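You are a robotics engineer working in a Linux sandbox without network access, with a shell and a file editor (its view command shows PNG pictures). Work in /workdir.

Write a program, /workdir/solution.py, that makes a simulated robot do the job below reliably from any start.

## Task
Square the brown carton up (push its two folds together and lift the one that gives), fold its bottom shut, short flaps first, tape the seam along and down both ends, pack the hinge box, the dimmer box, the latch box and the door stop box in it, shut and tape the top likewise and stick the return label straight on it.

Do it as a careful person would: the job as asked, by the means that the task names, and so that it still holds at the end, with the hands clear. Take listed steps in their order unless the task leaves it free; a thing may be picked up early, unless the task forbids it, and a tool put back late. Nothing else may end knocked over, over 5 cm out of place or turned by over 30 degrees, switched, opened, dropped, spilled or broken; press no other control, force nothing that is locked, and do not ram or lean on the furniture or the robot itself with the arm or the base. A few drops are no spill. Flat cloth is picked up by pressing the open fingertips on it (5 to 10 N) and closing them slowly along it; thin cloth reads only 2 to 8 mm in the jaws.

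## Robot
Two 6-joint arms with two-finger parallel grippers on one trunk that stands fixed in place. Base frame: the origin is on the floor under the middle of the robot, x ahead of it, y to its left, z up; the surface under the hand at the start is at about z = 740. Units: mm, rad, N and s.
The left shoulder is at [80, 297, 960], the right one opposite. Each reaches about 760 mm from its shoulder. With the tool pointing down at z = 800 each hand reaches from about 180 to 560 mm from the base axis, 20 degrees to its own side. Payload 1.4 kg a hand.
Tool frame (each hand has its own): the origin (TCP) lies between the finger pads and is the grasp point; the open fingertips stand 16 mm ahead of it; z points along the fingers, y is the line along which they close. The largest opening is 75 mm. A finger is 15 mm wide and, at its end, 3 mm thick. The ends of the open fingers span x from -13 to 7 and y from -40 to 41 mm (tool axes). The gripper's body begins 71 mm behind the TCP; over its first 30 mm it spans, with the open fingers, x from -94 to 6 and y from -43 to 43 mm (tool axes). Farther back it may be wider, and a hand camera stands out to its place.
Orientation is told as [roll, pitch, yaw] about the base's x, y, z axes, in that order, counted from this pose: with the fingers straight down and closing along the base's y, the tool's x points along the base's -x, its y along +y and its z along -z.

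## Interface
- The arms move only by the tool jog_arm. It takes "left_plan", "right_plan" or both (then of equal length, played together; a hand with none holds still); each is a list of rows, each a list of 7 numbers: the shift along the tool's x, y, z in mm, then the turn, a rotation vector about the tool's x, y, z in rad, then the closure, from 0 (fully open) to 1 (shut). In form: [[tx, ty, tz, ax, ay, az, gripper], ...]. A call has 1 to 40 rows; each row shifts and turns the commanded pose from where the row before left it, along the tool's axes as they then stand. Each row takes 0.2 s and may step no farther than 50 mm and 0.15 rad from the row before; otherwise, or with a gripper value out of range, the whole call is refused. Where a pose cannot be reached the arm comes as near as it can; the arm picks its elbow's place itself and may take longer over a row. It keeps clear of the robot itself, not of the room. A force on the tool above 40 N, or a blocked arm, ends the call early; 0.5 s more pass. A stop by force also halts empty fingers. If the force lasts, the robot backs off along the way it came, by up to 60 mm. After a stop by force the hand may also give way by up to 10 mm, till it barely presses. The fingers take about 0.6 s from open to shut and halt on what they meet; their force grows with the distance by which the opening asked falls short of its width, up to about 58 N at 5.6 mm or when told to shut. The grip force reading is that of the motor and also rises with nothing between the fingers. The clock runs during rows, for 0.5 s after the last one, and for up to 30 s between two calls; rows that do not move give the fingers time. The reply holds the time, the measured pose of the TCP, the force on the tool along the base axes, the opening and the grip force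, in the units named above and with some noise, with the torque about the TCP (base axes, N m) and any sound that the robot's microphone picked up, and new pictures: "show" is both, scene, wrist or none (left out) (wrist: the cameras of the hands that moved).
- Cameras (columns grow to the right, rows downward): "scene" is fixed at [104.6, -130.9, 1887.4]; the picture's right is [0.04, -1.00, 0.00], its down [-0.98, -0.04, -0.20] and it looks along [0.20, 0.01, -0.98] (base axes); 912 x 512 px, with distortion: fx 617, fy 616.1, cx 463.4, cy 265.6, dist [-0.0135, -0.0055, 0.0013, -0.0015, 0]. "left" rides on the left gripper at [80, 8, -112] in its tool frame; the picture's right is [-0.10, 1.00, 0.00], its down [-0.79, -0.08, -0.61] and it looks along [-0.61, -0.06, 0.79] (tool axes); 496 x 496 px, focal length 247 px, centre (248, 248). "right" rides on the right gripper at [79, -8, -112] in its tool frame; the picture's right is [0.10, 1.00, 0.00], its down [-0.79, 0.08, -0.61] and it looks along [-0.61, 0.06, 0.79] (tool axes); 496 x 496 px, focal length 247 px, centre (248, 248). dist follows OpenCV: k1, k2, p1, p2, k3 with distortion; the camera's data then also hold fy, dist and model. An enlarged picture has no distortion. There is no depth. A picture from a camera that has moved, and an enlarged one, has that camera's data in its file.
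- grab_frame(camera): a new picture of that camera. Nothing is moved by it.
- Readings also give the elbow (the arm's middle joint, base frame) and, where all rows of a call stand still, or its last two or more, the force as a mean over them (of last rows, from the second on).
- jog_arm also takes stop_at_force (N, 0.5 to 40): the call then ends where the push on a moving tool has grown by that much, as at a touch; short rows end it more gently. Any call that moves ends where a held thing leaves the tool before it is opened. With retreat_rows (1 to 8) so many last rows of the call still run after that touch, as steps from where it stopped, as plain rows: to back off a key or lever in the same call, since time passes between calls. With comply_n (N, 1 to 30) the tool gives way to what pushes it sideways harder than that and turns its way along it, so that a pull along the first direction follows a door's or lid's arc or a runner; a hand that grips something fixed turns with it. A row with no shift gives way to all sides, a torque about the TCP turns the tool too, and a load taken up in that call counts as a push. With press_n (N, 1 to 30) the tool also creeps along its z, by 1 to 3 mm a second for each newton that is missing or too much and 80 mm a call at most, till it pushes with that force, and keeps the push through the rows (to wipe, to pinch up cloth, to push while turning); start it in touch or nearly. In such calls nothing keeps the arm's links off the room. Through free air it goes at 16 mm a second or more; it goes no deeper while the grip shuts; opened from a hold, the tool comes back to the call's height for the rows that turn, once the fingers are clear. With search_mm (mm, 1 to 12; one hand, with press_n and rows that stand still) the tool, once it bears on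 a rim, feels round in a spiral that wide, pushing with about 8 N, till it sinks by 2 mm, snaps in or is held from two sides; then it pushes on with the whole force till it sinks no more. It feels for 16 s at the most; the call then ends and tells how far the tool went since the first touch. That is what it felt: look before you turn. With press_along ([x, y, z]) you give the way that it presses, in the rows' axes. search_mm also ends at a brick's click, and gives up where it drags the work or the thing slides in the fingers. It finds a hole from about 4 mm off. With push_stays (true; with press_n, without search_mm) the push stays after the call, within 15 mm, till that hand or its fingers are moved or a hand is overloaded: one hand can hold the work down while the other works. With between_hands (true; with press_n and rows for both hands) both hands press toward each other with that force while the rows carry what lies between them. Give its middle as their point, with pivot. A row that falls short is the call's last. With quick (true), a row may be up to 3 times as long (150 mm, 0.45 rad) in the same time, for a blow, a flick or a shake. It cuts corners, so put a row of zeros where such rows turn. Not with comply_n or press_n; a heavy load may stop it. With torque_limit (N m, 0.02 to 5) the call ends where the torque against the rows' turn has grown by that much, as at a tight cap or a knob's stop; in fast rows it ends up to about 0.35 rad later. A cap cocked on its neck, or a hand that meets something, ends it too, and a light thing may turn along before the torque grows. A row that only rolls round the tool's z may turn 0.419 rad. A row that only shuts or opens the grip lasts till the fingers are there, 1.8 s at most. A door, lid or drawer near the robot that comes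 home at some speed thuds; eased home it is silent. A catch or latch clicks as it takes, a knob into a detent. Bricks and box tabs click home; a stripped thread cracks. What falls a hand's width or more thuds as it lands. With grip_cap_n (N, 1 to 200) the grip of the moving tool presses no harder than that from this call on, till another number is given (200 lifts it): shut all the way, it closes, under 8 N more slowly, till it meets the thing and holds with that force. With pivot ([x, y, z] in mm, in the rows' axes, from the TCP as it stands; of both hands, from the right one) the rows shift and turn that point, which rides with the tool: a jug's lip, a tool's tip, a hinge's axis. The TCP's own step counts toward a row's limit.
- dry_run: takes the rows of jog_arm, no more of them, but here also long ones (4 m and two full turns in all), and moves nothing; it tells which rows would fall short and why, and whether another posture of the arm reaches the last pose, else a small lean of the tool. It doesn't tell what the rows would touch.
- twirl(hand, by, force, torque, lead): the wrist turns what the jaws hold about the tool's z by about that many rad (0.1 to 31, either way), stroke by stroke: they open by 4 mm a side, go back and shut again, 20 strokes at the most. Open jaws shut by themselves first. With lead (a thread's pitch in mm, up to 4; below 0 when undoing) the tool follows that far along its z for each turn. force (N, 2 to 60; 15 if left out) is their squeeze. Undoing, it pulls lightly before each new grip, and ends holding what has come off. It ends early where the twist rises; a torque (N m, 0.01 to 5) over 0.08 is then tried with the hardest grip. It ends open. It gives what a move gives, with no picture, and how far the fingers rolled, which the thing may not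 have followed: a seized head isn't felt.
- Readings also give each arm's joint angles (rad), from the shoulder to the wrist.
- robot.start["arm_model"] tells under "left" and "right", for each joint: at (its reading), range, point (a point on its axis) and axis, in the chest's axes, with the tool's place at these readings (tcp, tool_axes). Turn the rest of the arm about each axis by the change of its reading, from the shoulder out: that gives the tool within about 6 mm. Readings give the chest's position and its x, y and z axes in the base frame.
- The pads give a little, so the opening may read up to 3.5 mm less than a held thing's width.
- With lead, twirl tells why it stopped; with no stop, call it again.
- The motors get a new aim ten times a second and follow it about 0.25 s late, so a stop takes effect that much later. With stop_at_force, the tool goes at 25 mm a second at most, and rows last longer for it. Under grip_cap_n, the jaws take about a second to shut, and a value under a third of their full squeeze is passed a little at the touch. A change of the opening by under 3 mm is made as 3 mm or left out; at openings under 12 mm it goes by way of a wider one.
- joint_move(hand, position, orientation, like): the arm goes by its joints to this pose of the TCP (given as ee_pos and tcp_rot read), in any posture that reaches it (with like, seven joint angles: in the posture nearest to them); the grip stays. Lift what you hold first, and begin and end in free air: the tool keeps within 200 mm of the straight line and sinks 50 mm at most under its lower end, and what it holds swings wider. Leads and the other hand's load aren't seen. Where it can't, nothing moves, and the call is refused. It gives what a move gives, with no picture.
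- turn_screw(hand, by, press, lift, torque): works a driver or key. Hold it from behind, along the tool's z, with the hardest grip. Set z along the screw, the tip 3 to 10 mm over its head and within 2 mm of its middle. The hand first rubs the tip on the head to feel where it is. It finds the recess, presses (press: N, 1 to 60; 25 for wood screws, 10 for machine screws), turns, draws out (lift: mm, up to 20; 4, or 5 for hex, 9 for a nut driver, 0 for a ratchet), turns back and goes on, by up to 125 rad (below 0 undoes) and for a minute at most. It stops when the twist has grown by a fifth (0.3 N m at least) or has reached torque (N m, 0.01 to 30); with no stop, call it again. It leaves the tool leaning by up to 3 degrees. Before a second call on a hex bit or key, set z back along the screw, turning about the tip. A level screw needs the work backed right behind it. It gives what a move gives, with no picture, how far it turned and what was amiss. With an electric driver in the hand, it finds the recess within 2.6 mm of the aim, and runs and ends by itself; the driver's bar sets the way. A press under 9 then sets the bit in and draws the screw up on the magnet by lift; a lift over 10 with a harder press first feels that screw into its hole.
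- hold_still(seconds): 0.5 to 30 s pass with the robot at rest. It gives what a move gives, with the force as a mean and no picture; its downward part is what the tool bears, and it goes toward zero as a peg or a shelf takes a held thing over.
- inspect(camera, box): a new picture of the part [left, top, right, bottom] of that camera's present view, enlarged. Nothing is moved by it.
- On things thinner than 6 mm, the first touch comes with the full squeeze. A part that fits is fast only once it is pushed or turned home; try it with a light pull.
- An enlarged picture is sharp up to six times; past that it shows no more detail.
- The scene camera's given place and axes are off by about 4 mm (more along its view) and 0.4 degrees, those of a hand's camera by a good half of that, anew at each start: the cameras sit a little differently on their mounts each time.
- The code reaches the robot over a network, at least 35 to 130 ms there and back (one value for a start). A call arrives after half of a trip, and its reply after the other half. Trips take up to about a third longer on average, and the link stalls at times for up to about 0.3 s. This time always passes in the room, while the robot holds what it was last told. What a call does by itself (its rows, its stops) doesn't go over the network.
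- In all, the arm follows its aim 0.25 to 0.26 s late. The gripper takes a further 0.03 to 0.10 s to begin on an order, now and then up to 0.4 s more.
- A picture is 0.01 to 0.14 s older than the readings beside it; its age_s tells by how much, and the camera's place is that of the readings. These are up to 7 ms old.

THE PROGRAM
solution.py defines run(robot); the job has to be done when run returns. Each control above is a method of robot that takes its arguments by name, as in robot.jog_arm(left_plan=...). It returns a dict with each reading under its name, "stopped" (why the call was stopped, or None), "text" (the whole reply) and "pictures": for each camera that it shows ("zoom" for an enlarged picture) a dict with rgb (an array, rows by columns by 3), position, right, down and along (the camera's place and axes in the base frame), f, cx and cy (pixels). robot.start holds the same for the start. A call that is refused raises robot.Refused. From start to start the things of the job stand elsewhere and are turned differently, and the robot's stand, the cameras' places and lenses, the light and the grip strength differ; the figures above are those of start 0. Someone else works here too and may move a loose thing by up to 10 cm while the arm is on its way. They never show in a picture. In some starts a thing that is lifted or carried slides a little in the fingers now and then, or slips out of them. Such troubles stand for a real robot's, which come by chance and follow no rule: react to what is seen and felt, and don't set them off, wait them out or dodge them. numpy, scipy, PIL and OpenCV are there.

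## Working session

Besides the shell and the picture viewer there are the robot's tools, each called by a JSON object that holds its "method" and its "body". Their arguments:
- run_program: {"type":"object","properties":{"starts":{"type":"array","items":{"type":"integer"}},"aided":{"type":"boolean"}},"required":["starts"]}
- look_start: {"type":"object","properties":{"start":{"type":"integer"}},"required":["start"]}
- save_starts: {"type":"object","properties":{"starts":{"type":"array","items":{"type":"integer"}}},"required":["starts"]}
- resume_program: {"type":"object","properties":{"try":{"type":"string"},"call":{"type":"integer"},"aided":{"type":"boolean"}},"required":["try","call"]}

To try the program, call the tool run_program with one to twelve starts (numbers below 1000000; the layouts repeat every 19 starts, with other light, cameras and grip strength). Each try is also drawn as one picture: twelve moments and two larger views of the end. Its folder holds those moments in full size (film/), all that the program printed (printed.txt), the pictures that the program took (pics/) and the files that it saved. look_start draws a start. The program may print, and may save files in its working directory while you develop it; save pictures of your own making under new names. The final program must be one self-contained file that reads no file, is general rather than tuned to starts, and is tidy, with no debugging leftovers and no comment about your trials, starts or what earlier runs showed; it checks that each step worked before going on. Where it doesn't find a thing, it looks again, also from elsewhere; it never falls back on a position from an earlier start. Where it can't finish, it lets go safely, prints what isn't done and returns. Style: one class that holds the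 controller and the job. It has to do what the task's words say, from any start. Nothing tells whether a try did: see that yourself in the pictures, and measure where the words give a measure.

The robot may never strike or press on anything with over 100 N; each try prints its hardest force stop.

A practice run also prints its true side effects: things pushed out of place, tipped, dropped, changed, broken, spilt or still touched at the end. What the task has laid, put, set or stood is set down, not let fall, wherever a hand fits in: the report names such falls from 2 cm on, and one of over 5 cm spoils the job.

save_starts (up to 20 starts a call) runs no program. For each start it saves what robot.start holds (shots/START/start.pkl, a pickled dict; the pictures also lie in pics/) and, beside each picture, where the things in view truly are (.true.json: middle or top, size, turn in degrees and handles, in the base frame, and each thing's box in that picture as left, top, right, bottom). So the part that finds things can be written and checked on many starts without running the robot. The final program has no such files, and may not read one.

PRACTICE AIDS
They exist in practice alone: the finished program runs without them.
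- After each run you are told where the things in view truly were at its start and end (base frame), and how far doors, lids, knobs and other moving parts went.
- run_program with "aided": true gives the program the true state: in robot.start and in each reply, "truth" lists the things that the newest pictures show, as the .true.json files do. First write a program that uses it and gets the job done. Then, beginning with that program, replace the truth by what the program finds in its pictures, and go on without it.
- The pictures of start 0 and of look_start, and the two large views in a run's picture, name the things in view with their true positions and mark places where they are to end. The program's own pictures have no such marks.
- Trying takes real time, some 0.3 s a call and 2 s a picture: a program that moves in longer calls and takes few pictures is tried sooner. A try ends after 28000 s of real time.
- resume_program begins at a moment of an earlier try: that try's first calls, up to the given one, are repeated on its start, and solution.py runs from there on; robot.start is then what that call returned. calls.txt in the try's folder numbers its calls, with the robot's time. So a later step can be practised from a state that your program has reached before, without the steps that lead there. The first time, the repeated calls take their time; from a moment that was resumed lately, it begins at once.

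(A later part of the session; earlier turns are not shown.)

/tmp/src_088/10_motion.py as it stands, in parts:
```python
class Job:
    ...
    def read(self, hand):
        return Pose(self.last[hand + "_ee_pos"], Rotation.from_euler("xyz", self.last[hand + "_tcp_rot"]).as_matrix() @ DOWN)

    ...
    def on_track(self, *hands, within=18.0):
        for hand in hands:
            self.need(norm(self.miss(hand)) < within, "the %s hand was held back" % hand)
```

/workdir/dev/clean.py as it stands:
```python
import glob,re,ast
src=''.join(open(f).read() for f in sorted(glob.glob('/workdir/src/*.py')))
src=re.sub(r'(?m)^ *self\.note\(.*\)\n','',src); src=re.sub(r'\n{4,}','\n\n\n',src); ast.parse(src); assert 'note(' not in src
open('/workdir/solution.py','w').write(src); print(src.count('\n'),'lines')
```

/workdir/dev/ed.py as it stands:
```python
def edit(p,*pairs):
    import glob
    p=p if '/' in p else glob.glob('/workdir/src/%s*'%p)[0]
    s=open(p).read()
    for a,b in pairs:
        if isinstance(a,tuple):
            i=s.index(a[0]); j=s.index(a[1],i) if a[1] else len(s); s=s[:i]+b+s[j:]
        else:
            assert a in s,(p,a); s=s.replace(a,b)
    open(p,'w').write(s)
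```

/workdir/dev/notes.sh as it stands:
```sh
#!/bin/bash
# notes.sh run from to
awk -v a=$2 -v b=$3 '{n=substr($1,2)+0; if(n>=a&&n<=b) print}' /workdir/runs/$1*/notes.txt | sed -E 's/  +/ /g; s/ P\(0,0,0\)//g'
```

{"method": "run_program", "body": {"starts": [40,42,43,44,45,46,47,48], "aided": true}}

```text
start 40: the program ran to its end; ended at 1051 s after 812 calls; force stops 0; side effects: none; picture: runs/091_start40/film.png
truly, at the start (base frame, mm): hinge box middle [350.0, 395.0, 754.0], turned 94.0 degrees; brown carton inside top [479.0, 269.0, 828.0], turned -93.0 degrees; dimmer box middle [431.0, 543.0, 759.0], turned 0.0 degrees; latch box middle [686.0, 470.0, 756.0], turned -144.0 degrees; door stop box middle [557.0, 471.0, 757.0], turned -9.0 degrees; return label middle [524.0, -342.0, 815.0], turned -77.0 degrees; brown carton right bottom flap middle [424.0, 67.0, 745.0], turned to -0.0 degrees (shut 90.0, open 0.0); brown carton back bottom flap middle [421.0, 102.0, 752.0], turned to 0.0 degrees (shut 90.0, open 0.0); brown carton right wall middle [513.0, 62.0, 745.0], turned to 2.0 degrees (shut 90.0, open 0.0); brown carton back wall middle [515.0, 97.0, 752.0], turned to 178.0 degrees (shut 90.0, open 0.0); brown carton front bottom flap middle [430.0, 272.0, 742.0], turned to 0.0 degrees (shut 90.0, open 0.0); red tape gun middle [519.0, -145.0, 769.0], turned 7.0 degrees; brown carton left bottom flap middle [436.0, 307.0, 749.0], turned to 0.0 degrees (shut 90.0, open 0.0); brown carton right top flap middle [603.0, 58.0, 745.0], turned to -0.0 degrees (shut 90.0, open 0.0); brown carton back top flap middle [609.0, 93.0, 752.0], turned to 0.0 degrees (shut 90.0, open 0.0); brown carton left wall middle [526.0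, 302.0, 749.0], turned to 2.0 degrees (shut 90.0, open 0.0)
truly, at the end (base frame, mm): brown carton middle [453.0, 112.0, 792.0], turned 11.0 degrees; return label middle [478.0, -19.0, 845.0], turned -79.0 degrees; brown carton front top flap middle [462.0, 69.0, 843.0], turned to 90.2 degrees (shut 90.0, open 0.0); brown carton left top flap middle [394.0, 12.0, 839.0], turned to 90.0 degrees (shut 90.0, open 0.0); label feeder middle [549.0, -336.0, 777.0], turned -77.0 degrees; brown carton left wall middle [351.0, 3.0, 792.0], turned to 89.2 degrees (shut 90.0, open 0.0); brown carton right top flap middle [548.0, 41.0, 839.0], turned to 90.0 degrees (shut 90.0, open 0.0); brown carton back wall middle [488.0, -59.0, 792.0], turned to 90.8 degrees (shut 90.0, open 0.0); brown carton back top flap middle [480.0, -16.0, 843.0], turned to 90.2 degrees (shut 90.0, open 0.0); red tape gun middle [521.0, -145.0, 769.0], turned 7.0 degrees; brown carton right wall middle [591.0, 49.0, 792.0], turned to 89.2 degrees (shut 90.0, open 0.0)
truly, parts that move: brown carton right bottom flap turns from 90 (shut) to 0 (open) degrees: -0 at the start, -0.9 to 132.7 on the way, 89.7 at the end; brown carton back bottom flap turns from 90 (shut) to 0 (open) degrees: 0 at the start, -17.2 to 90.3 on the way, 90 at the end; brown carton right wall turns from 90 (shut) to 0 (open) degrees: 2 at the start, 2 to 135 on the way, 89.2 at the end; brown carton back wall turns from 90 (shut) to 0 (open) degrees: 178 at the start, 45 to 178 on the way, 90.8 at the end; brown carton front bottom flap turns from 90 (shut) to 0 (open) degrees: 0 at the start, -32.8 to 90.3 on the way, 90 at the end; brown carton left bottom flap turns from 90 (shut) to 0 (open) degrees: 0 at the start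, -0.3 to 142 on the way, 89.7 at the end; brown carton right top flap turns from 90 (shut) to 0 (open) degrees: -0 at the start, -1.8 to 128 on the way, 90 at the end; brown carton back top flap turns from 90 (shut) to 0 (open) degrees: 0 at the start, -24.3 to 90.3 on the way, 90.2 at the end
# right the near flap [32, -62, 0] 3 (0.0s)
  dimmer box moved 10.9 #444
  latch box moved 9.8 #498
  !! room left -1.5 call 499
  !! room left -2.6 call 500
  !! room left -4.5 call 501
  !! room left -6.3 call 502
  !! room left -5.6 call 503
  !! room left -4.3 call 504
  !! room left -9.1 call 505
  dimmer box moved 22.4 #541
DONE label #812

start 42: the program ran to its end; ended at 1181 s after 915 calls; force stops 0; side effects: none; picture: runs/091_start42/film.png
truly, at the start (base frame, mm): brown carton middle [481.0, 206.0, 742.0], turned -85.0 degrees; hinge box middle [323.0, 444.0, 754.0], turned -68.0 degrees; brown carton inside top [437.0, 202.0, 828.0], turned -85.0 degrees; dimmer box middle [431.0, 485.0, 759.0], turned -105.0 degrees; latch box middle [632.0, 495.0, 756.0], turned 91.0 degrees; door stop box middle [661.0, 351.0, 757.0], turned -172.0 degrees; return label middle [631.0, -307.0, 815.0], turned -85.0 degrees; brown carton back bottom flap middle [404.0, 28.0, 752.0], turned to 0.0 degrees (shut 90.0, open 0.0); brown carton left bottom flap middle [388.0, 232.0, 749.0], turned to 0.0 degrees (shut 90.0, open 0.0); brown carton front bottom flap middle [388.0, 197.0, 742.0], turned to 0.0 degrees (shut 90.0, open 0.0); brown carton back wall middle [497.0, 37.0, 752.0], turned to 178.0 degrees (shut 90.0, open 0.0); brown carton left wall middle [478.0, 241.0, 749.0], turned to 2.0 degrees (shut 90.0, open 0.0); brown carton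 left top flap middle [567.0, 249.0, 749.0], turned to 0.0 degrees (shut 90.0, open 0.0); brown carton back top flap middle [591.0, 46.0, 752.0], turned to 0.0 degrees (shut 90.0, open 0.0); brown carton front top flap middle [574.0, 215.0, 742.0], turned to 0.0 degrees (shut 90.0, open 0.0); red tape gun middle [537.0, -182.0, 769.0], turned 7.0 degrees
truly, at the end (base frame, mm): brown carton middle [474.0, 80.0, 792.0], turned 9.0 degrees; return label middle [494.0, -47.0, 845.0], turned -80.0 degrees; brown carton left top flap middle [411.0, -18.0, 839.0], turned to 90.0 degrees (shut 90.0, open 0.0); brown carton back top flap middle [498.0, -48.0, 843.0], turned to 90.2 degrees (shut 90.0, open 0.0); brown carton front top flap middle [481.0, 37.0, 843.0], turned to 90.2 degrees (shut 90.0, open 0.0); brown carton back wall middle [505.0, -91.0, 792.0], turned to 90.9 degrees (shut 90.0, open 0.0); brown carton left wall middle [369.0, -26.0, 792.0], turned to 89.1 degrees (shut 90.0, open 0.0); red tape gun middle [537.0, -180.0, 769.0], turned 8.0 degrees; brown carton left bottom flap middle [411.0, -18.0, 745.0], turned to 89.7 degrees (shut 90.0, open 0.0); brown carton right top flap middle [567.0, 7.0, 839.0], turned to 90.0 degrees (shut 90.0, open 0.0); label feeder middle [656.0, -305.0, 777.0], turned -85.0 degrees; brown carton right wall middle [609.0, 14.0, 792.0], turned to 89.1 degrees (shut 90.0, open 0.0)
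truly, parts that move: brown carton back bottom flap turns from 90 (shut) to 0 (open) degrees: 0 at the start, -12.5 to 90.3 on the way, 90 at the end; brown carton left bottom flap turns from 90 (shut) to 0 (open) degrees: 0 at the start, 0 to 133 on the way, 89.7 at the end; brown carton front bottom flap turns from 90 (shut) to 0 (open) degrees: 0 at the start, -24.2 to 90.3 on the way, 90 at the end; brown carton back wall turns from 90 (shut) to 0 (open) degrees: 178 at the start, 45 to 178 on the way, 90.9 at the end; brown carton left wall turns from 90 (shut) to 0 (open) degrees: 2 at the start, 2 to 135 on the way, 89.1 at the end; brown carton left top flap turns from 90 (shut) to 0 (open) degrees: 0 at the start, -0.7 to 126.5 on the way, 90 at the end; brown carton back top flap turns from 90 (shut) to 0 (open) degrees: 0 at the start, -23.1 to 90.3 on the way, 90.2 at the end; brown carton front top flap turns from 90 (shut) to 0 (open) degrees: 0 at the start, -11.5 to 90.3 on the way, 90.2 at the end
  [48] the right hand was held back
While squaring the carton up, the right hand was held back.
  [75] the right hand was held back
While squaring the carton up, the right hand was held back.
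  [102] the right hand was held back
While squaring the carton up, the right hand was held back.
  dimmer box moved 59.5 #500
  dimmer box moved 18.7 #506
DONE label #915

start 43: the program ran to its end; ended at 1259 s after 968 calls; force stops 0; side effects: none; picture: runs/091_start43/film.png
truly, at the start (base frame, mm): brown carton middle [474.0, 213.0, 742.0], turned -101.0 degrees; hinge box middle [397.0, 406.0, 754.0], turned 146.0 degrees; brown carton inside top [430.0, 221.0, 828.0], turned -101.0 degrees; dimmer box middle [590.0, 495.0, 759.0], turned -67.0 degrees; latch box middle [759.0, 445.0, 756.0], turned 168.0 degrees; door stop box middle [674.0, 348.0, 757.0], turned 130.0 degrees; return label middle [531.0, -358.0, 815.0], turned -101.0 degrees; brown carton back bottom flap middle [350.0, 64.0, 752.0], turned to 0.0 degrees (shut 90.0, open 0.0); brown carton left bottom flap middle [392.0, 264.0, 749.0], turned to 0.0 degrees (shut 90.0, open 0.0); brown carton front bottom flap middle [382.0, 230.0, 742.0], turned to 0.0 degrees (shut 90.0, open 0.0); brown carton back wall middle [442.0, 46.0, 752.0], turned to 178.0 degrees (shut 90.0, open 0.0); brown carton left wall middle [481.0, 247.0, 749.0], turned to 2.0 degrees (shut 90.0, open 0.0); brown carton back top flap middle [534.0, 28.0, 752.0], turned to 0.0 degrees (shut 90.0, open 0.0); brown carton left top flap middle [569.0, 230.0, 749.0], turned to 0.0 degrees (shut 90.0, open 0.0); brown carton front top flap middle [566.0, 195.0, 742.0], turned to 0.0 degrees (shut 90.0, open 0.0); red tape gun middle [512.0, -191.0, 769.0], turned -2.0 degrees
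truly, at the end (base frame, mm): brown carton middle [444.0, 57.0, 792.0], turned 6.0 degrees; return label middle [458.0, -74.0, 845.0], turned -83.0 degrees; brown carton front top flap middle [449.0, 14.0, 843.0], turned to 90.2 degrees (shut 90.0, open 0.0); brown carton left top flap middle [377.0, -37.0, 839.0], turned to 90.0 degrees (shut 90.0, open 0.0); brown carton back top flap middle [461.0, -72.0, 843.0], turned to 90.2 degrees (shut 90.0, open 0.0); brown carton right top flap middle [533.0, -21.0, 839.0], turned to 90.0 degrees (shut 90.0, open 0.0); brown carton back wall middle [466.0, -115.0, 792.0], turned to 91.0 degrees (shut 90.0, open 0.0); brown carton left wall middle [334.0, -42.0, 792.0], turned to 89.0 degrees (shut 90.0, open 0.0); brown carton front bottom flap middle [449.0, 14.0, 742.0], turned to 90.0 degrees (shut 90.0, open 0.0); red tape gun middle [516.0, -190.0, 769.0], turned -2.0 degrees; brown carton left bottom flap middle [377.0, -37.0, 745.0], turned to 89.7 degrees (shut 90.0, open 0.0); brown carton right wall middle [576.0, -16.0, 792.0], turned to 89.0 degrees (shut 90.0, open 0.0); label feeder middle [556.0, -363.0, 777.0], turned -101.0 degrees
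truly, parts that move: brown carton back bottom flap turns from 90 (shut) to 0 (open) degrees: 0 at the start, -17.2 to 90.3 on the way, 90 at the end; brown carton left bottom flap turns from 90 (shut) to 0 (open) degrees: 0 at the start, -0.1 to 141.9 on the way, 89.7 at the end; brown carton front bottom flap turns from 90 (shut) to 0 (open) degrees: 0 at the start, -24.9 to 90.3 on the way, 90 at the end; brown carton back wall turns from 90 (shut) to 0 (open) degrees: 178 at the start, 45 to 178 on the way, 91 at the end; brown carton left wall turns from 90 (shut) to 0 (open) degrees: 2 at the start, 2 to 135 on the way, 89 at the end; brown carton back top flap turns from 90 (shut) to 0 (open) degrees: 0 at the start, -17.8 to 90.3 on the way, 90.2 at the end; brown carton left top flap turns from 90 (shut) to 0 (open) degrees: 0 at the start, -0.6 to 128.5 on the way, 90 at the end; brown carton front top flap turns from 90 (shut) to 0 (open) degrees: 0 at the start, -9.8 to 90.3 on the way, 90.2 at the end
  gun moved 18.2 #790
DONE label #968

start 44: the program ran to its end; ended at 1083 s after 813 calls; force stops 0; side effects: none; picture: runs/091_start44/film.png
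truly, at the start (base frame, mm): hinge box middle [349.0, 374.0, 754.0], turned -88.0 degrees; brown carton inside top [361.0, 157.0, 828.0], turned -93.0 degrees; dimmer box middle [531.0, 391.0, 759.0], turned 120.0 degrees; latch box middle [664.0, 255.0, 756.0], turned -96.0 degrees; door stop box middle [622.0, 99.0, 757.0], turned -71.0 degrees; return label middle [459.0, -424.0, 815.0], turned -70.0 degrees; brown carton left bottom flap middle [317.0, 194.0, 749.0], turned to 0.0 degrees (shut 90.0, open 0.0); label feeder middle [484.0, -415.0, 777.0], turned -70.0 degrees; brown carton left wall middle [407.0, 190.0, 749.0], turned to 2.0 degrees (shut 90.0, open 0.0); brown carton front bottom flap middle [311.0, 159.0, 742.0], turned to 0.0 degrees (shut 90.0, open 0.0); red tape gun middle [459.0, -214.0, 769.0], turned -7.0 degrees; brown carton left top flap middle [497.0, 186.0, 749.0], turned to 0.0 degrees (shut 90.0, open 0.0); brown carton front top flap middle [499.0, 151.0, 742.0], turned to 0.0 degrees (shut 90.0, open 0.0); brown carton back bottom flap middle [304.0, -10.0, 752.0], turned to 0.0 degrees (shut 90.0, open 0.0); brown carton back wall middle [398.0, -14.0, 752.0], turned to 178.0 degrees (shut 90.0, open 0.0); brown carton right bottom flap middle [306.0, -46.0, 745.0], turned to -0.0 degrees (shut 90.0, open 0.0)
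truly, at the end (base frame, mm): brown carton middle [448.0, 69.0, 792.0], turned 7.0 degrees; return label middle [462.0, -61.0, 845.0], turned -82.0 degrees; label feeder middle [484.0, -415.0, 777.0], turned -70.0 degrees; red tape gun middle [466.0, -212.0, 769.0], turned -7.0 degrees; brown carton back wall middle [471.0, -103.0, 792.0], turned to 90.8 degrees (shut 90.0, open 0.0); brown carton back top flap middle [466.0, -60.0, 843.0], turned to 90.2 degrees (shut 90.0, open 0.0); brown carton front top flap middle [453.0, 26.0, 843.0], turned to 90.2 degrees (shut 90.0, open 0.0); brown carton left top flap middle [381.0, -26.0, 839.0], turned to 90.0 degrees (shut 90.0, open 0.0); brown carton left wall middle [338.0, -32.0, 792.0], turned to 89.2 degrees (shut 90.0, open 0.0); brown carton right top flap middle [537.0, -8.0, 839.0], turned to 90.0 degrees (shut 90.0, open 0.0); brown carton right wall middle [580.0, -2.0, 792.0], turned to 89.2 degrees (shut 90.0, open 0.0)
truly, parts that move: brown carton left bottom flap turns from 90 (shut) to 0 (open) degrees: 0 at the start, 0 to 139.4 on the way, 89.7 at the end; brown carton left wall turns from 90 (shut) to 0 (open) degrees: 2 at the start, 2 to 135 on the way, 89.2 at the end; brown carton front bottom flap turns from 90 (shut) to 0 (open) degrees: 0 at the start, -23.9 to 90.3 on the way, 90 at the end; brown carton left top flap turns from 90 (shut) to 0 (open) degrees: 0 at the start, -0.7 to 127.2 on the way, 90 at the end; brown carton front top flap turns from 90 (shut) to 0 (open) degrees: 0 at the start, -16.6 to 90.3 on the way, 90.2 at the end; brown carton back bottom flap turns from 90 (shut) to 0 (open) degrees: 0 at the start, -15.6 to 90.3 on the way, 90 at the end; brown carton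 back wall turns from 90 (shut) to 0 (open) degrees: 178 at the start, 45 to 178 on the way, 90.8 at the end; brown carton right bottom flap turns from 90 (shut) to 0 (open) degrees: -0 at the start, -0.1 to 133.9 on the way, 89.7 at the end
  gun moved 8.3 #140
  hinge box moved 14.7 #422
  latch box moved 8.2 #508
  !! room left -0.8 call 513
  hinge box moved 12.6 #545
  gun moved 8.7 #750
DONE label #813

start 45: the program ran to its end; ended at 1038 s after 815 calls; force stops 0; side effects: none; picture: runs/091_start45/film.png
truly, at the start (base frame, mm): brown carton middle [448.0, 107.0, 742.0], turned -96.0 degrees; hinge box middle [356.0, 306.0, 754.0], turned 56.0 degrees; brown carton inside top [404.0, 112.0, 828.0], turned -96.0 degrees; dimmer box middle [448.0, 328.0, 759.0], turned -98.0 degrees; latch box middle [352.0, 422.0, 756.0], turned 41.0 degrees; door stop box middle [656.0, 370.0, 757.0], turned 70.0 degrees; return label middle [494.0, -426.0, 815.0], turned -96.0 degrees; brown carton back bottom flap middle [337.0, -52.0, 752.0], turned to 0.0 degrees (shut 90.0, open 0.0); brown carton back wall middle [431.0, -62.0, 752.0], turned to 178.0 degrees (shut 90.0, open 0.0); brown carton front bottom flap middle [355.0, 117.0, 742.0], turned to 0.0 degrees (shut 90.0, open 0.0); brown carton left bottom flap middle [363.0, 151.0, 749.0], turned to 0.0 degrees (shut 90.0, open 0.0); brown carton left wall middle [452.0, 142.0, 749.0], turned to 2.0 degrees (shut 90.0, open 0.0); brown carton back top flap middle [524.0, -72.0, 752.0], turned to 0.0 degrees (shut 90.0, open 0.0); brown carton front top flap middle [542.0, 97.0, 742.0], turned to 0.0 degrees (shut 90.0, open 0.0); red tape gun middle [426.0, -284.0, 769.0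], turned -4.0 degrees; brown carton left top flap middle [541.0, 133.0, 749.0], turned to 0.0 degrees (shut 90.0, open 0.0)
truly, at the end (base frame, mm): brown carton middle [454.0, 52.0, 792.0], turned 4.0 degrees; return label middle [464.0, -80.0, 845.0], turned -85.0 degrees; red tape gun middle [437.0, -284.0, 769.0], turned -3.0 degrees; brown carton back top flap middle [465.0, -78.0, 843.0], turned to 90.2 degrees (shut 90.0, open 0.0); brown carton left top flap middle [382.0, -39.0, 839.0], turned to 90.0 degrees (shut 90.0, open 0.0); brown carton back wall middle [468.0, -121.0, 792.0], turned to 90.8 degrees (shut 90.0, open 0.0); brown carton front top flap middle [457.0, 9.0, 843.0], turned to 90.2 degrees (shut 90.0, open 0.0); brown carton left wall middle [339.0, -43.0, 792.0], turned to 89.2 degrees (shut 90.0, open 0.0); label feeder middle [519.0, -428.0, 777.0], turned -96.0 degrees; brown carton right top flap middle [539.0, -29.0, 839.0], turned to 90.0 degrees (shut 90.0, open 0.0); brown carton left bottom flap middle [382.0, -39.0, 745.0], turned to 89.7 degrees (shut 90.0, open 0.0); brown carton right wall middle [582.0, -26.0, 792.0], turned to 89.2 degrees (shut 90.0, open 0.0)
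truly, parts that move: brown carton back bottom flap turns from 90 (shut) to 0 (open) degrees: 0 at the start, -16.9 to 90.3 on the way, 90 at the end; brown carton back wall turns from 90 (shut) to 0 (open) degrees: 178 at the start, 45 to 178 on the way, 90.8 at the end; brown carton front bottom flap turns from 90 (shut) to 0 (open) degrees: 0 at the start, -25.3 to 90.3 on the way, 90 at the end; brown carton left bottom flap turns from 90 (shut) to 0 (open) degrees: 0 at the start, 0 to 141.2 on the way, 89.7 at the end; brown carton left wall turns from 90 (shut) to 0 (open) degrees: 2 at the start, 2 to 135 on the way, 89.2 at the end; brown carton back top flap turns from 90 (shut) to 0 (open) degrees: 0 at the start, -17.2 to 90.3 on the way, 90.2 at the end; brown carton front top flap turns from 90 (shut) to 0 (open) degrees: 0 at the start, -15.7 to 90.3 on the way, 90.2 at the end; brown carton left top flap turns from 90 (shut) to 0 (open) degrees: 0 at the start, -0.7 to 127.9 on the way, 90 at the end
  gun moved 8.9 #116
  door stop box moved 9.7 #479
  !! room left -1.0 call 486
  hinge box moved 10.5 #545
  gun moved 9.7 #749
DONE label #815

start 46: the program ran to its end; ended at 1034 s after 781 calls; force stops 0; side effects: none; picture: runs/091_start46/film.png
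truly, at the start (base frame, mm): brown carton middle [353.0, 120.0, 742.0], turned -89.0 degrees; hinge box middle [352.0, 436.0, 754.0], turned -103.0 degrees; brown carton inside top [308.0, 119.0, 828.0], turned -89.0 degrees; dimmer box middle [543.0, 418.0, 759.0], turned -9.0 degrees; latch box middle [405.0, 316.0, 756.0], turned 115.0 degrees; door stop box middle [550.0, 297.0, 757.0], turned -1.0 degrees; return label middle [464.0, -403.0, 815.0], turned -89.0 degrees; brown carton back bottom flap middle [262.0, -52.0, 752.0], turned to 0.0 degrees (shut 90.0, open 0.0); brown carton back wall middle [356.0, -50.0, 752.0], turned to 178.0 degrees (shut 90.0, open 0.0); brown carton front bottom flap middle [259.0, 118.0, 742.0], turned to 0.0 degrees (shut 90.0, open 0.0); brown carton left bottom flap middle [262.0, 153.0, 749.0], turned to 0.0 degrees (shut 90.0, open 0.0); brown carton left wall middle [352.0, 155.0, 749.0], turned to 2.0 degrees (shut 90.0, open 0.0); brown carton back top flap middle [450.0, -48.0, 752.0], turned to 0.0 degrees (shut 90.0, open 0.0); brown carton front top flap middle [447.0, 122.0, 742.0], turned to 0.0 degrees (shut 90.0, open 0.0); brown carton left top flap middle [442.0, 157.0, 749.0], turned to 0.0 degrees (shut 90.0, open 0.0); red tape gun middle [379.0, -271.0, 769.0], turned 3.0 degrees
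truly, at the end (base frame, mm): brown carton middle [442.0, 56.0, 792.0], turned 6.0 degrees; return label middle [454.0, -73.0, 845.0], turned -84.0 degrees; red tape gun middle [384.0, -270.0, 769.0], turned 3.0 degrees; brown carton back top flap middle [457.0, -73.0, 843.0], turned to 90.2 degrees (shut 90.0, open 0.0); brown carton left top flap middle [373.0, -37.0, 839.0], turned to 89.9 degrees (shut 90.0, open 0.0); brown carton back wall middle [461.0, -116.0, 792.0], turned to 90.8 degrees (shut 90.0, open 0.0); brown carton front top flap middle [446.0, 13.0, 843.0], turned to 90.2 degrees (shut 90.0, open 0.0); brown carton left wall middle [330.0, -42.0, 792.0], turned to 89.2 degrees (shut 90.0, open 0.0); label feeder middle [490.0, -403.0, 777.0], turned -89.0 degrees; brown carton right top flap middle [530.0, -23.0, 839.0], turned to 90.0 degrees (shut 90.0, open 0.0); brown carton right wall middle [573.0, -18.0, 792.0], turned to 89.2 degrees (shut 90.0, open 0.0)
truly, parts that move: brown carton back bottom flap turns from 90 (shut) to 0 (open) degrees: 0 at the start, -17.8 to 90.3 on the way, 90 at the end; brown carton back wall turns from 90 (shut) to 0 (open) degrees: 178 at the start, 45 to 178 on the way, 90.8 at the end; brown carton front bottom flap turns from 90 (shut) to 0 (open) degrees: 0 at the start, -24.2 to 90.3 on the way, 90 at the end; brown carton left bottom flap turns from 90 (shut) to 0 (open) degrees: 0 at the start, -0.1 to 139.4 on the way, 89.7 at the end; brown carton left wall turns from 90 (shut) to 0 (open) degrees: 2 at the start, 2 to 135 on the way, 89.2 at the end; brown carton back top flap turns from 90 (shut) to 0 (open) degrees: 0 at the start, -16.9 to 90.3 on the way, 90.2 at the end; brown carton front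 top flap turns from 90 (shut) to 0 (open) degrees: 0 at the start, -16.7 to 90.3 on the way, 90.2 at the end; brown carton left top flap turns from 90 (shut) to 0 (open) degrees: 0 at the start, -0.9 to 127.8 on the way, 89.9 at the end
DONE label #781

start 47: the program ran to its end; ended at 1051 s after 825 calls; force stops 0; side effects: none; picture: runs/091_start47/film.png
truly, at the start (base frame, mm): brown carton middle [420.0, 145.0, 742.0], turned -73.0 degrees; hinge box middle [354.0, 449.0, 754.0], turned -154.0 degrees; dimmer box middle [634.0, 457.0, 759.0], turned -34.0 degrees; latch box middle [480.0, 369.0, 756.0], turned -67.0 degrees; door stop box middle [673.0, 332.0, 757.0], turned -54.0 degrees; return label middle [523.0, -399.0, 815.0], turned -73.0 degrees; brown carton back bottom flap middle [380.0, -45.0, 752.0], turned to 0.0 degrees (shut 90.0, open 0.0); brown carton front bottom flap middle [330.0, 118.0, 742.0], turned to 0.0 degrees (shut 90.0, open 0.0); brown carton right bottom flap middle [393.0, -77.0, 745.0], turned to -0.0 degrees (shut 90.0, open 0.0); brown carton left bottom flap middle [324.0, 152.0, 749.0], turned to 0.0 degrees (shut 90.0, open 0.0); brown carton back wall middle [469.0, -18.0, 752.0], turned to 178.0 degrees (shut 90.0, open 0.0); brown carton right wall middle [480.0, -52.0, 745.0], turned to 2.0 degrees (shut 90.0, open 0.0); brown carton left wall middle [410.0, 178.0, 749.0], turned to 2.0 degrees (shut 90.0, open 0.0); brown carton back top flap middle [559.0, 9.0, 752.0], turned to 0.0 degrees (shut 90.0, open 0.0); brown carton front top flap middle [510.0, 172.0, 742.0], turned to 0.0 degrees (shut 90.0, open 0.0); brown carton right top flap middle [566.0, -25.0, 745.0], turned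 to -0.0 degrees (shut 90.0, open 0.0)
truly, at the end (base frame, mm): brown carton middle [458.0, 59.0, 792.0], turned 6.0 degrees; return label middle [472.0, -69.0, 845.0], turned -84.0 degrees; brown carton left top flap middle [390.0, -35.0, 839.0], turned to 89.9 degrees (shut 90.0, open 0.0); brown carton left wall middle [347.0, -41.0, 792.0], turned to 89.1 degrees (shut 90.0, open 0.0); brown carton back top flap middle [474.0, -70.0, 843.0], turned to 90.2 degrees (shut 90.0, open 0.0); brown carton front top flap middle [462.0, 16.0, 843.0], turned to 89.8 degrees (shut 90.0, open 0.0); brown carton back wall middle [479.0, -113.0, 792.0], turned to 90.9 degrees (shut 90.0, open 0.0); red tape gun middle [510.0, -219.0, 769.0], turned 3.0 degrees; brown carton left bottom flap middle [390.0, -35.0, 745.0], turned to 89.7 degrees (shut 90.0, open 0.0); label feeder middle [547.0, -391.0, 777.0], turned -73.0 degrees; brown carton right top flap middle [547.0, -19.0, 839.0], turned to 89.9 degrees (shut 90.0, open 0.0); brown carton right wall middle [589.0, -14.0, 792.0], turned to 89.1 degrees (shut 90.0, open 0.0)
truly, parts that move: brown carton back bottom flap turns from 90 (shut) to 0 (open) degrees: 0 at the start, -17.1 to 90.3 on the way, 90 at the end; brown carton front bottom flap turns from 90 (shut) to 0 (open) degrees: 0 at the start, -25 to 90.3 on the way, 90 at the end; brown carton right bottom flap turns from 90 (shut) to 0 (open) degrees: -0 at the start, -0.2 to 134.8 on the way, 89.7 at the end; brown carton left bottom flap turns from 90 (shut) to 0 (open) degrees: 0 at the start, -0.8 to 143.4 on the way, 89.7 at the end; brown carton back wall turns from 90 (shut) to 0 (open) degrees: 178 at the start, 45 to 178 on the way, 90.9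 at the end; brown carton right wall turns from 90 (shut) to 0 (open) degrees: 2 at the start, 2 to 135 on the way, 89.1 at the end; brown carton left wall turns from 90 (shut) to 0 (open) degrees: 2 at the start, 2 to 135 on the way, 89.1 at the end; brown carton back top flap turns from 90 (shut) to 0 (open) degrees: 0 at the start, -17.1 to 90.3 on the way, 90.2 at the end
 carton #231 (445,3,56) sq89 sc73 err(-19,16,-3,2) (90,90,90,90) (0,0,0,0)
  dimmer box moved 16.4 #453
  door stop box moved 10.3 #490
  hinge box moved 15.0 #554
DONE label #825

start 48: the program ran to its end; ended at 1105 s after 810 calls; force stops 0; side effects: none; picture: runs/091_start48/film.png
truly, at the start (base frame, mm): brown carton middle [394.0, 79.0, 742.0], turned -97.0 degrees; hinge box middle [274.0, 328.0, 754.0], turned -75.0 degrees; brown carton inside top [350.0, 84.0, 828.0], turned -97.0 degrees; dimmer box middle [655.0, 389.0, 759.0], turned 29.0 degrees; latch box middle [368.0, 403.0, 756.0], turned 176.0 degrees; door stop box middle [484.0, 336.0, 757.0], turned -56.0 degrees; return label middle [558.0, -428.0, 815.0], turned -101.0 degrees; brown carton left bottom flap middle [309.0, 124.0, 749.0], turned to 0.0 degrees (shut 90.0, open 0.0); label feeder middle [583.0, -433.0, 777.0], turned -101.0 degrees; brown carton front bottom flap middle [301.0, 90.0, 742.0], turned to 0.0 degrees (shut 90.0, open 0.0); brown carton left wall middle [399.0, 114.0, 749.0], turned to 2.0 degrees (shut 90.0, open 0.0); red tape gun middle [516.0, -232.0, 769.0], turned 5.0 degrees; brown carton right wall middle [371.0, -125.0, 745.0], turned to 2.0 degrees (shut 90.0, open 0.0); brown carton right bottom flap middle [281.0, -114.0, 745.0], turned to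 -0.0 degrees (shut 90.0, open 0.0); brown carton right top flap middle [460.0, -135.0, 745.0], turned to -0.0 degrees (shut 90.0, open 0.0); brown carton back wall middle [375.0, -90.0, 752.0], turned to 178.0 degrees (shut 90.0, open 0.0)
truly, at the end (base frame, mm): brown carton middle [441.0, 53.0, 792.0], turned 4.0 degrees; return label middle [454.0, -80.0, 845.0], turned -86.0 degrees; brown carton back top flap middle [452.0, -77.0, 843.0], turned to 90.2 degrees (shut 90.0, open 0.0); brown carton left top flap middle [370.0, -39.0, 839.0], turned to 89.9 degrees (shut 90.0, open 0.0); brown carton back wall middle [456.0, -120.0, 792.0], turned to 90.8 degrees (shut 90.0, open 0.0); brown carton front top flap middle [444.0, 9.0, 843.0], turned to 90.2 degrees (shut 90.0, open 0.0); brown carton left wall middle [327.0, -43.0, 792.0], turned to 89.2 degrees (shut 90.0, open 0.0); red tape gun middle [521.0, -233.0, 769.0], turned 5.0 degrees; brown carton right top flap middle [527.0, -29.0, 839.0], turned to 89.9 degrees (shut 90.0, open 0.0); brown carton left bottom flap middle [370.0, -39.0, 745.0], turned to 89.7 degrees (shut 90.0, open 0.0); label feeder middle [583.0, -433.0, 777.0], turned -101.0 degrees; brown carton right wall middle [570.0, -25.0, 792.0], turned to 89.2 degrees (shut 90.0, open 0.0)
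truly, parts that move: brown carton left bottom flap turns from 90 (shut) to 0 (open) degrees: 0 at the start, -0.1 to 139.4 on the way, 89.7 at the end; brown carton front bottom flap turns from 90 (shut) to 0 (open) degrees: 0 at the start, -24.7 to 90.3 on the way, 90 at the end; brown carton left wall turns from 90 (shut) to 0 (open) degrees: 2 at the start, 2 to 135 on the way, 89.2 at the end; brown carton right wall turns from 90 (shut) to 0 (open) degrees: 2 at the start, 2 to 135 on the way, 89.2 at the end; brown carton right bottom flap turns from 90 (shut) to 0 (open) degrees: -0 at the start, -0.5 to 133.4 on the way, 89.7 at the end; brown carton right top flap turns from 90 (shut) to 0 (open) degrees: -0 at the start, -1.9 to 133.3 on the way, 89.9 at the end; brown carton back wall turns from 90 (shut) to 0 (open) degrees: 178 at the start, 45 to 178 on the way, 90.8 at the end; brown carton left top flap turns from 90 (shut) to 0 (open) degrees: 0 at the start, -1 to 127.9 on the way, 89.9 at the end
  [462] the door stop box was missed
While packing, the door stop box was missed.
  door stop box moved 80.2 #470
DONE label #810
```

```bash
cd /workdir && cp -r src dev/src_091 && cat src/30_squaring.py; dev/notes.sh 091_start42 30 49 | cut -c1-150; dev/notes.sh 091_start42 112 140 | cut -c1-150 | grep -v "carton 0"
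```

```text
    # ---- squaring up

    @staticmethod
    def fold_at(hand, square, lean=0.0, opening=0.0):
        """Where a hand's fingertip meets its fold, from the carton's spot."""
        if hand == "left":
            return vec(0, 116, 13)
        depth = max(9.0, opening * sin(lean))
        inward = depth * min(sin(lean) / cos(lean), cos(square) / sin(square))
        return vec(0, inward - 117 - 170 * cos(square) - 3.5 * sin(square), 7 + 170 * sin(square) - depth)

    def on_fold(self, hand, spot, square, along, pitch, lean, opening, shift=(0, 0, 0), force=(0, 0, 0)):
        """Shut fingertips behind their fold, or open ones astride it: one on the wall, one on the roof."""
        lean = max(lean, square - 50) if hand == "left" else lean
        point = spot(self.fold_at(hand, square, lean, opening) + (along, 0, 0) + shift)
        R = spot.R @ rx(-SIDE[hand] * lean) @ ry(-pitch) @ DOWN
        self.point[hand] = vec(7, SIDE[hand] * (opening / 2 or -3), 16)
        return Pose(point - R @ self.point[hand], R).pushing(spot.R @ vec(force), point)

    def opening_spots(self):
        """Where the carton is opened (out from under the trunk) and where it slides to as its right fold rises."""
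        spot = self.carton.spot
        begin = spot + (max(0.0, 352 + 120 * abs(sin(spot.yaw())) - spot.p[0]), 0, 0)
        slides = np.linspace(max(0.0, begin.p[1] - 40), 0, 8)
        around = self.blocks("table", "carton", *BOXES)
        return begin, self.best((begin @ Pose((0, -slide, 0)) for slide in slides),
                                lambda end, _: distance(Block(end + 20 * UP, (272, 247, 16)).balls(), around), 30)[0]

    def reach_folds(self, stages, opening):
        """Bring the hands before the folds, in styles that have room at some (spot, squareness) stages. Gives their trim."""
        def way(hand, *style):
            ready = self.on_fold(hand, self.carton.spot, self.carton.square, *style, (0, 9, -5) if hand == "left" else (0, -9 - opening / 3, 2 + opening / 8))
            poses = [self.on_fold(hand, spot, min(square, 100) if hand == "left" else square, *style) for spot, square in stages]
            return [ready + 70 * UP, ready] + poses + [poses[-1] + stages[-1][0].R @ vec(0, 14, 8)]

        def styles(along, blocks):
            options = {"left": product([along], (25, 10, 40, 0, -15), (28, 20), [0]),
                       "right": product([along], (35, 22, 48, 8), (24, 30, 18) if opening else (4, 10, -4), [opening])}
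            return {h: self.best(options[h], lambda o, beat: self.rate(h, way(h, *o), blocks, o[-1], beat=beat), 7) for h in HANDS}

        def plan(*without):
            return self.best((styles(along, self.blocks("table", "carton", *without)) for along in (0, -18, 18, -30, 34)),
                             lambda found, _: min(found[h][1] for h in HANDS), 7)

        found, room = plan(*BOXES)
        if plan()[1] < min(4, room):
            self.zone += [Block(pose @ Pose((-40, 0, -40)), (100, 80, 110)) for pose in way("left", *found["left"][0])]
            self.make_room()
        found, room = plan()
        self.note("styles", str(found))
        self.need(room > -8, "there is no room at the carton's folds")
        self.style = {h: found[h][0] for h in HANDS}
        self.put_carton(self.approach_carton(**{h: (way(h, *self.style[h])[0], self.style[h][-1]) for h in HANDS}))
        trim = self.settle(**{h: way(h, *self.style[h])[1] for h in HANDS})
        self.move(left=self.aim("left") - 9 * UP, right=self.aim("right") - (2 + opening / 8) * UP, speed=35)
        return trim

    def squeeze(self, spot, square, force, down=0):
        """The hands pushing the folds together. The left one may be down on the table, where it would jam if it slid."""
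        toward = unit(self.fold_at("left", square) - self.fold_at("right", square))
        return {"left": self.on_fold("left", spot, square, *self.style["left"], (0, 0, -15 * down), (0, -force * toward[1], -down)),
                "right": self.on_fold("right", spot, square, *self.style["right"], force=force * toward - ramp(square, 70, 90) * 2 * UP)}

    def span(self):
        return norm(self.at("left")(self.point["left"]) - self.at("right")(self.point["right"]))

    def push_folds(self, trim, *steps):
        for spot, square, *forces in steps:
            self.move(**{h: goal + trim[h] for h, goal in self.squeeze(spot, square, *forces).items()}, speed=35, rest=2)
            self.note("press", square, forces, self.span())
            self.need(self.span() > norm(self.fold_at("left", square) - self.fold_at("right", square)) - 30, "a finger slipped off its fold")

    def raise_fold(self, spot, square, moment, down=0):
        lever = 240 * 170 * sin(square) / norm(self.fold_at("left", square) - self.fold_at("right", square))
        self.firm(**self.squeeze(spot, square, min(16.0, moment / lever), down), cap=4, speed=30,
                  free={"right": spot.R[:, 1]} if square < 35 else {"right": UP} if square > 80 else {})
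        self.note("open", square, self.span())
        self.on_track("left", "right", within=30)

    def break_open(self):
        """Push the flat carton's two folds together, lift the right one till the creases have yielded, and let it spring back."""
        first, begin = self.carton.square, self.opening_spots()[0]
        trim = self.reach_folds([(self.carton.spot, first), (begin, first), (begin, 50), (begin, 91)], 0)
        spot, begin = self.carton.spot, self.opening_spots()[0]
        self.guesses = [self.carton.moved(begin, square) for square in (2, 20)]
        self.push_folds(trim, (spot, first, 0, 1), (spot, first, 8, 1))
        flat = self.span()
        self.push_folds(trim, (spot, first + 2, 8), *[(begin, first + up, force) for up, force in ((2, 8), (8, 8), (8, 15), (11, 20))])
        for square in np.linspace(first + 16, 31, 3):
            self.raise_fold(begin, square, 520)
        gave = self.span() < flat - 6
        for square in (38, 46, 55, 64, 73, 82, 91) * bool(gave):
            self.raise_fold(begin, square, np.interp(square, (46, 73), (520, 380)))
        self.ease()
        back = [self.squeeze(begin, *step) for step in (((75, 1.5), (60, 1, 0.6), (30, 0, 0.6)) if gave else ((10, 7), (2, 5, 0.6), (2, 0, 0.6)))]
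        self.move(**{h: [step[h] for step in back] + [back[-1][h] + begin.R @ vec(0, 9 * SIDE[h], up) for up in (5, 70)] for h in HANDS}, speed=50)
        self.carton = self.carton.moved(begin, 28 if gave else 2)
        self.need(gave, "the folds did not give")

    def bend_over(self):
        """Push the opened carton up and on past square, so that it springs back to nearly square."""
        def slid(square):
            return begin.toward(end, ramp(square, max(first + 4, 55), 95))

        def press(square, down=0.0, up=0.0):
            return self.on_fold("right", end, square, *self.style["right"], (0, 0, up), (0, 0.2 * down, -down))

        first, begin, end = self.carton.square, self.carton.spot, self.opening_spots()[1]
        trim = self.reach_folds([(slid(square), square) for square in (first, 70, 100, 138)], FORK)
        first, begin = self.carton.square, self.carton.spot
        self.guesses = [self.carton.moved(slid(square + 45), square) for square in (28, 45)] + [self.carton]
        self.push_folds(trim, (begin, first, 0, 1), (begin, first, 1.5, 1))
        for square in np.linspace(first, 100, 9)[1:]:
            self.raise_fold(slid(square), square, 380 * ramp(square, first - 10, first + 35), ramp(square, 54, 36))
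        self.ease("left")
        self.go("left", [self.aim("left").ahead(0) + end.R @ vec(0, *step) for step in ((14, 8), (30, 40))])
        self.carton = self.carton.moved(end, 104)
        self.watch("left", self.carton.pose.p)
        self.ease()
        for square, down in ((108, 4), (116, 3), (124, 2), (131, 1.5), (136, 2), (137, 3)):
            self.firm(right=press(square, down), cap=2.5, rest=2 * (square > 136))
            self.note("bend", square)
        self.ease()
        self.go("right", [press(a, 0.6) for a in range(130, 81, -8)] + [press(76, 0, 8)], speed=60)
        self.go("right", self.raised("right", 45), speed=80)
        self.carton = self.carton.moved(end, 78)
#34 carton 0 [481.4 207.2 5.1 2. ] 77.5 |l e(-2,0,2) w0 |r e(2,-1,2) w0
#34 carton #34 (481,207,5) sq2 sc77 err(0,1,0,0) (0,0,0,0) (0,0,0,0)
#40 press 2 [0 1] 410.8 |l e(-1,9,3) P(0,0,-1) w0 |r e(1,-4,1) w0
#41 press 2 [8 1] 403.1 |l e(-1,6,3) P(1,-8,-1) w0 |r e(0,1,3) P(-1,8,0) w0
#42 press 4 [8] 403.3 |l e(-3,4,-6) P(1,-8,0) w0 |r e(-2,-2,-4) P(-1,8,0) w0
#43 press 4 [8] 403.4 |l e(-3,4,-6) P(1,-8,0) w0 |r e(-2,-2,-4) P(-1,8,0) w0
#44 press 10 [8] 403.1 |l e(-3,3,-6) P(1,-8,0) w0 |r e(-3,-3,-7) P(-1,8,0) w0
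#45 press 10 [15] 398.2 |l e(-6,1,-5) P(1,-15,0) w0 |r e(-4,-1,-4) P(-1,15,-1) w0
#46 press 13 [20] 390.6 |l e(-14,-4,-7) P(2,-20,0) w0 |r e(10,5,10) P(-2,20,-1) w0
#47 open 18.0 387.4 |l e(-21,-8,-10) P(1,-16,0) w0 |r e(22,12,24) P(-1,16,-2) w0
#47 TROUBLE the right hand was held back |l e(-21,-8,-10) P(1,-16,0) w0 |r e(22,12,24) P(-1,16,-2) w0 lw=27 (476,201,743) -78.0
#115 carton #115 (457,207,24) sq2 sc76 err(3,1,0,-1) (0,0,0,0) (0,0,0,0)
#121 press 2 [0 1] 412.3 |l e(-4,4,1) P(0,0,-1) w0 |r e(2,-2,1) w0
#122 press 2 [8 1] 403.5 |l e(-4,1,1) P(3,-7,-1) w0 |r e(1,5,4) P(-3,7,0) w0
#123 press 4 [8] 403.2 |l e(-6,-1,-4) P(3,-7,0) w0 |r e(2,4,-1) P(-3,7,0) w0
#124 press 4 [8] 403.2 |l e(-6,-1,-4) P(3,-7,0) w0 |r e(2,4,-1) P(-3,7,0) w0
#125 press 10 [8] 401.7 |l e(-6,-1,-4) P(3,-7,0) w0 |r e(1,4,-2) P(-3,7,0) w0
#126 press 10 [15] 395.5 |l e(-7,-4,-3) P(6,-14,0) w0 |r e(3,9,4) P(-6,14,-1) w0
#127 press 13 [20] 388.8 |l e(-10,-9,-4) P(8,-18,0) w0 |r e(8,16,12) P(-8,18,-1) w0
#128 open 18.0 389.2 |l e(-12,-8,-6) P(6,-15,0) w0 |r e(11,15,12) P(-6,15,-2) w0
#129 open 24.5 388.1 |l e(-4,-5,-3) P(5,-10,1) w0 |r e(5,7,4) P(-6,10,-2) w0
#130 open 31.0 387.4 |l e(5,3,2) P(4,-7,1) w0 |r e(-5,-2,-5) P(-6,8,-2) w0
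#131 open 38 381.2 |l e(5,4,1) P(3,-6,1) w0 |r e(-6,-3,-5) P(-5,6,-2) w0
#132 open 46 371.2 |l e(2,4,0) P(2,-5,1) w0 |r e(-5,-1,-1) P(-4,5,-1) w0
#133 open 55 356.8 |l e(-2,2,-2) P(2,-4,1) w0 |r e(0,4,3) P(-2,4,-2) w0
#134 open 64 342.8 |l e(-3,2,-2) P(1,-3,1) w0 |r e(0,2,2) P(-2,3,-2) w0
#135 open 73 327.0 |l e(-3,1,-2) P(1,-3,2) w0 |r e(0,-2,1) P(-1,2,-2) w0
#136 open 82 305.5 |l e(0,1,1) P(1,-2,2) w0 |r e(0,-2,1) P(-1,2,-3) w0
#137 open 91 277.8 |l e(0,0,0) P(1,-2,2) w0 |r e(-3,4,1) P(-1,2,-4) w0
```

```bash
cd /workdir && cat > /tmp/e.py <<'EOF'
exec(open('/workdir/dev/ed.py').read())
edit('30', ('self.on_track("left", "right", within=30)','self.on_track("left", "right", within=50 if square < 35 else 30)  # the hands jump as the creases give'))
EOF
python3 /tmp/e.py; python3 dev/clean.py
```

```text
2237 lines
```

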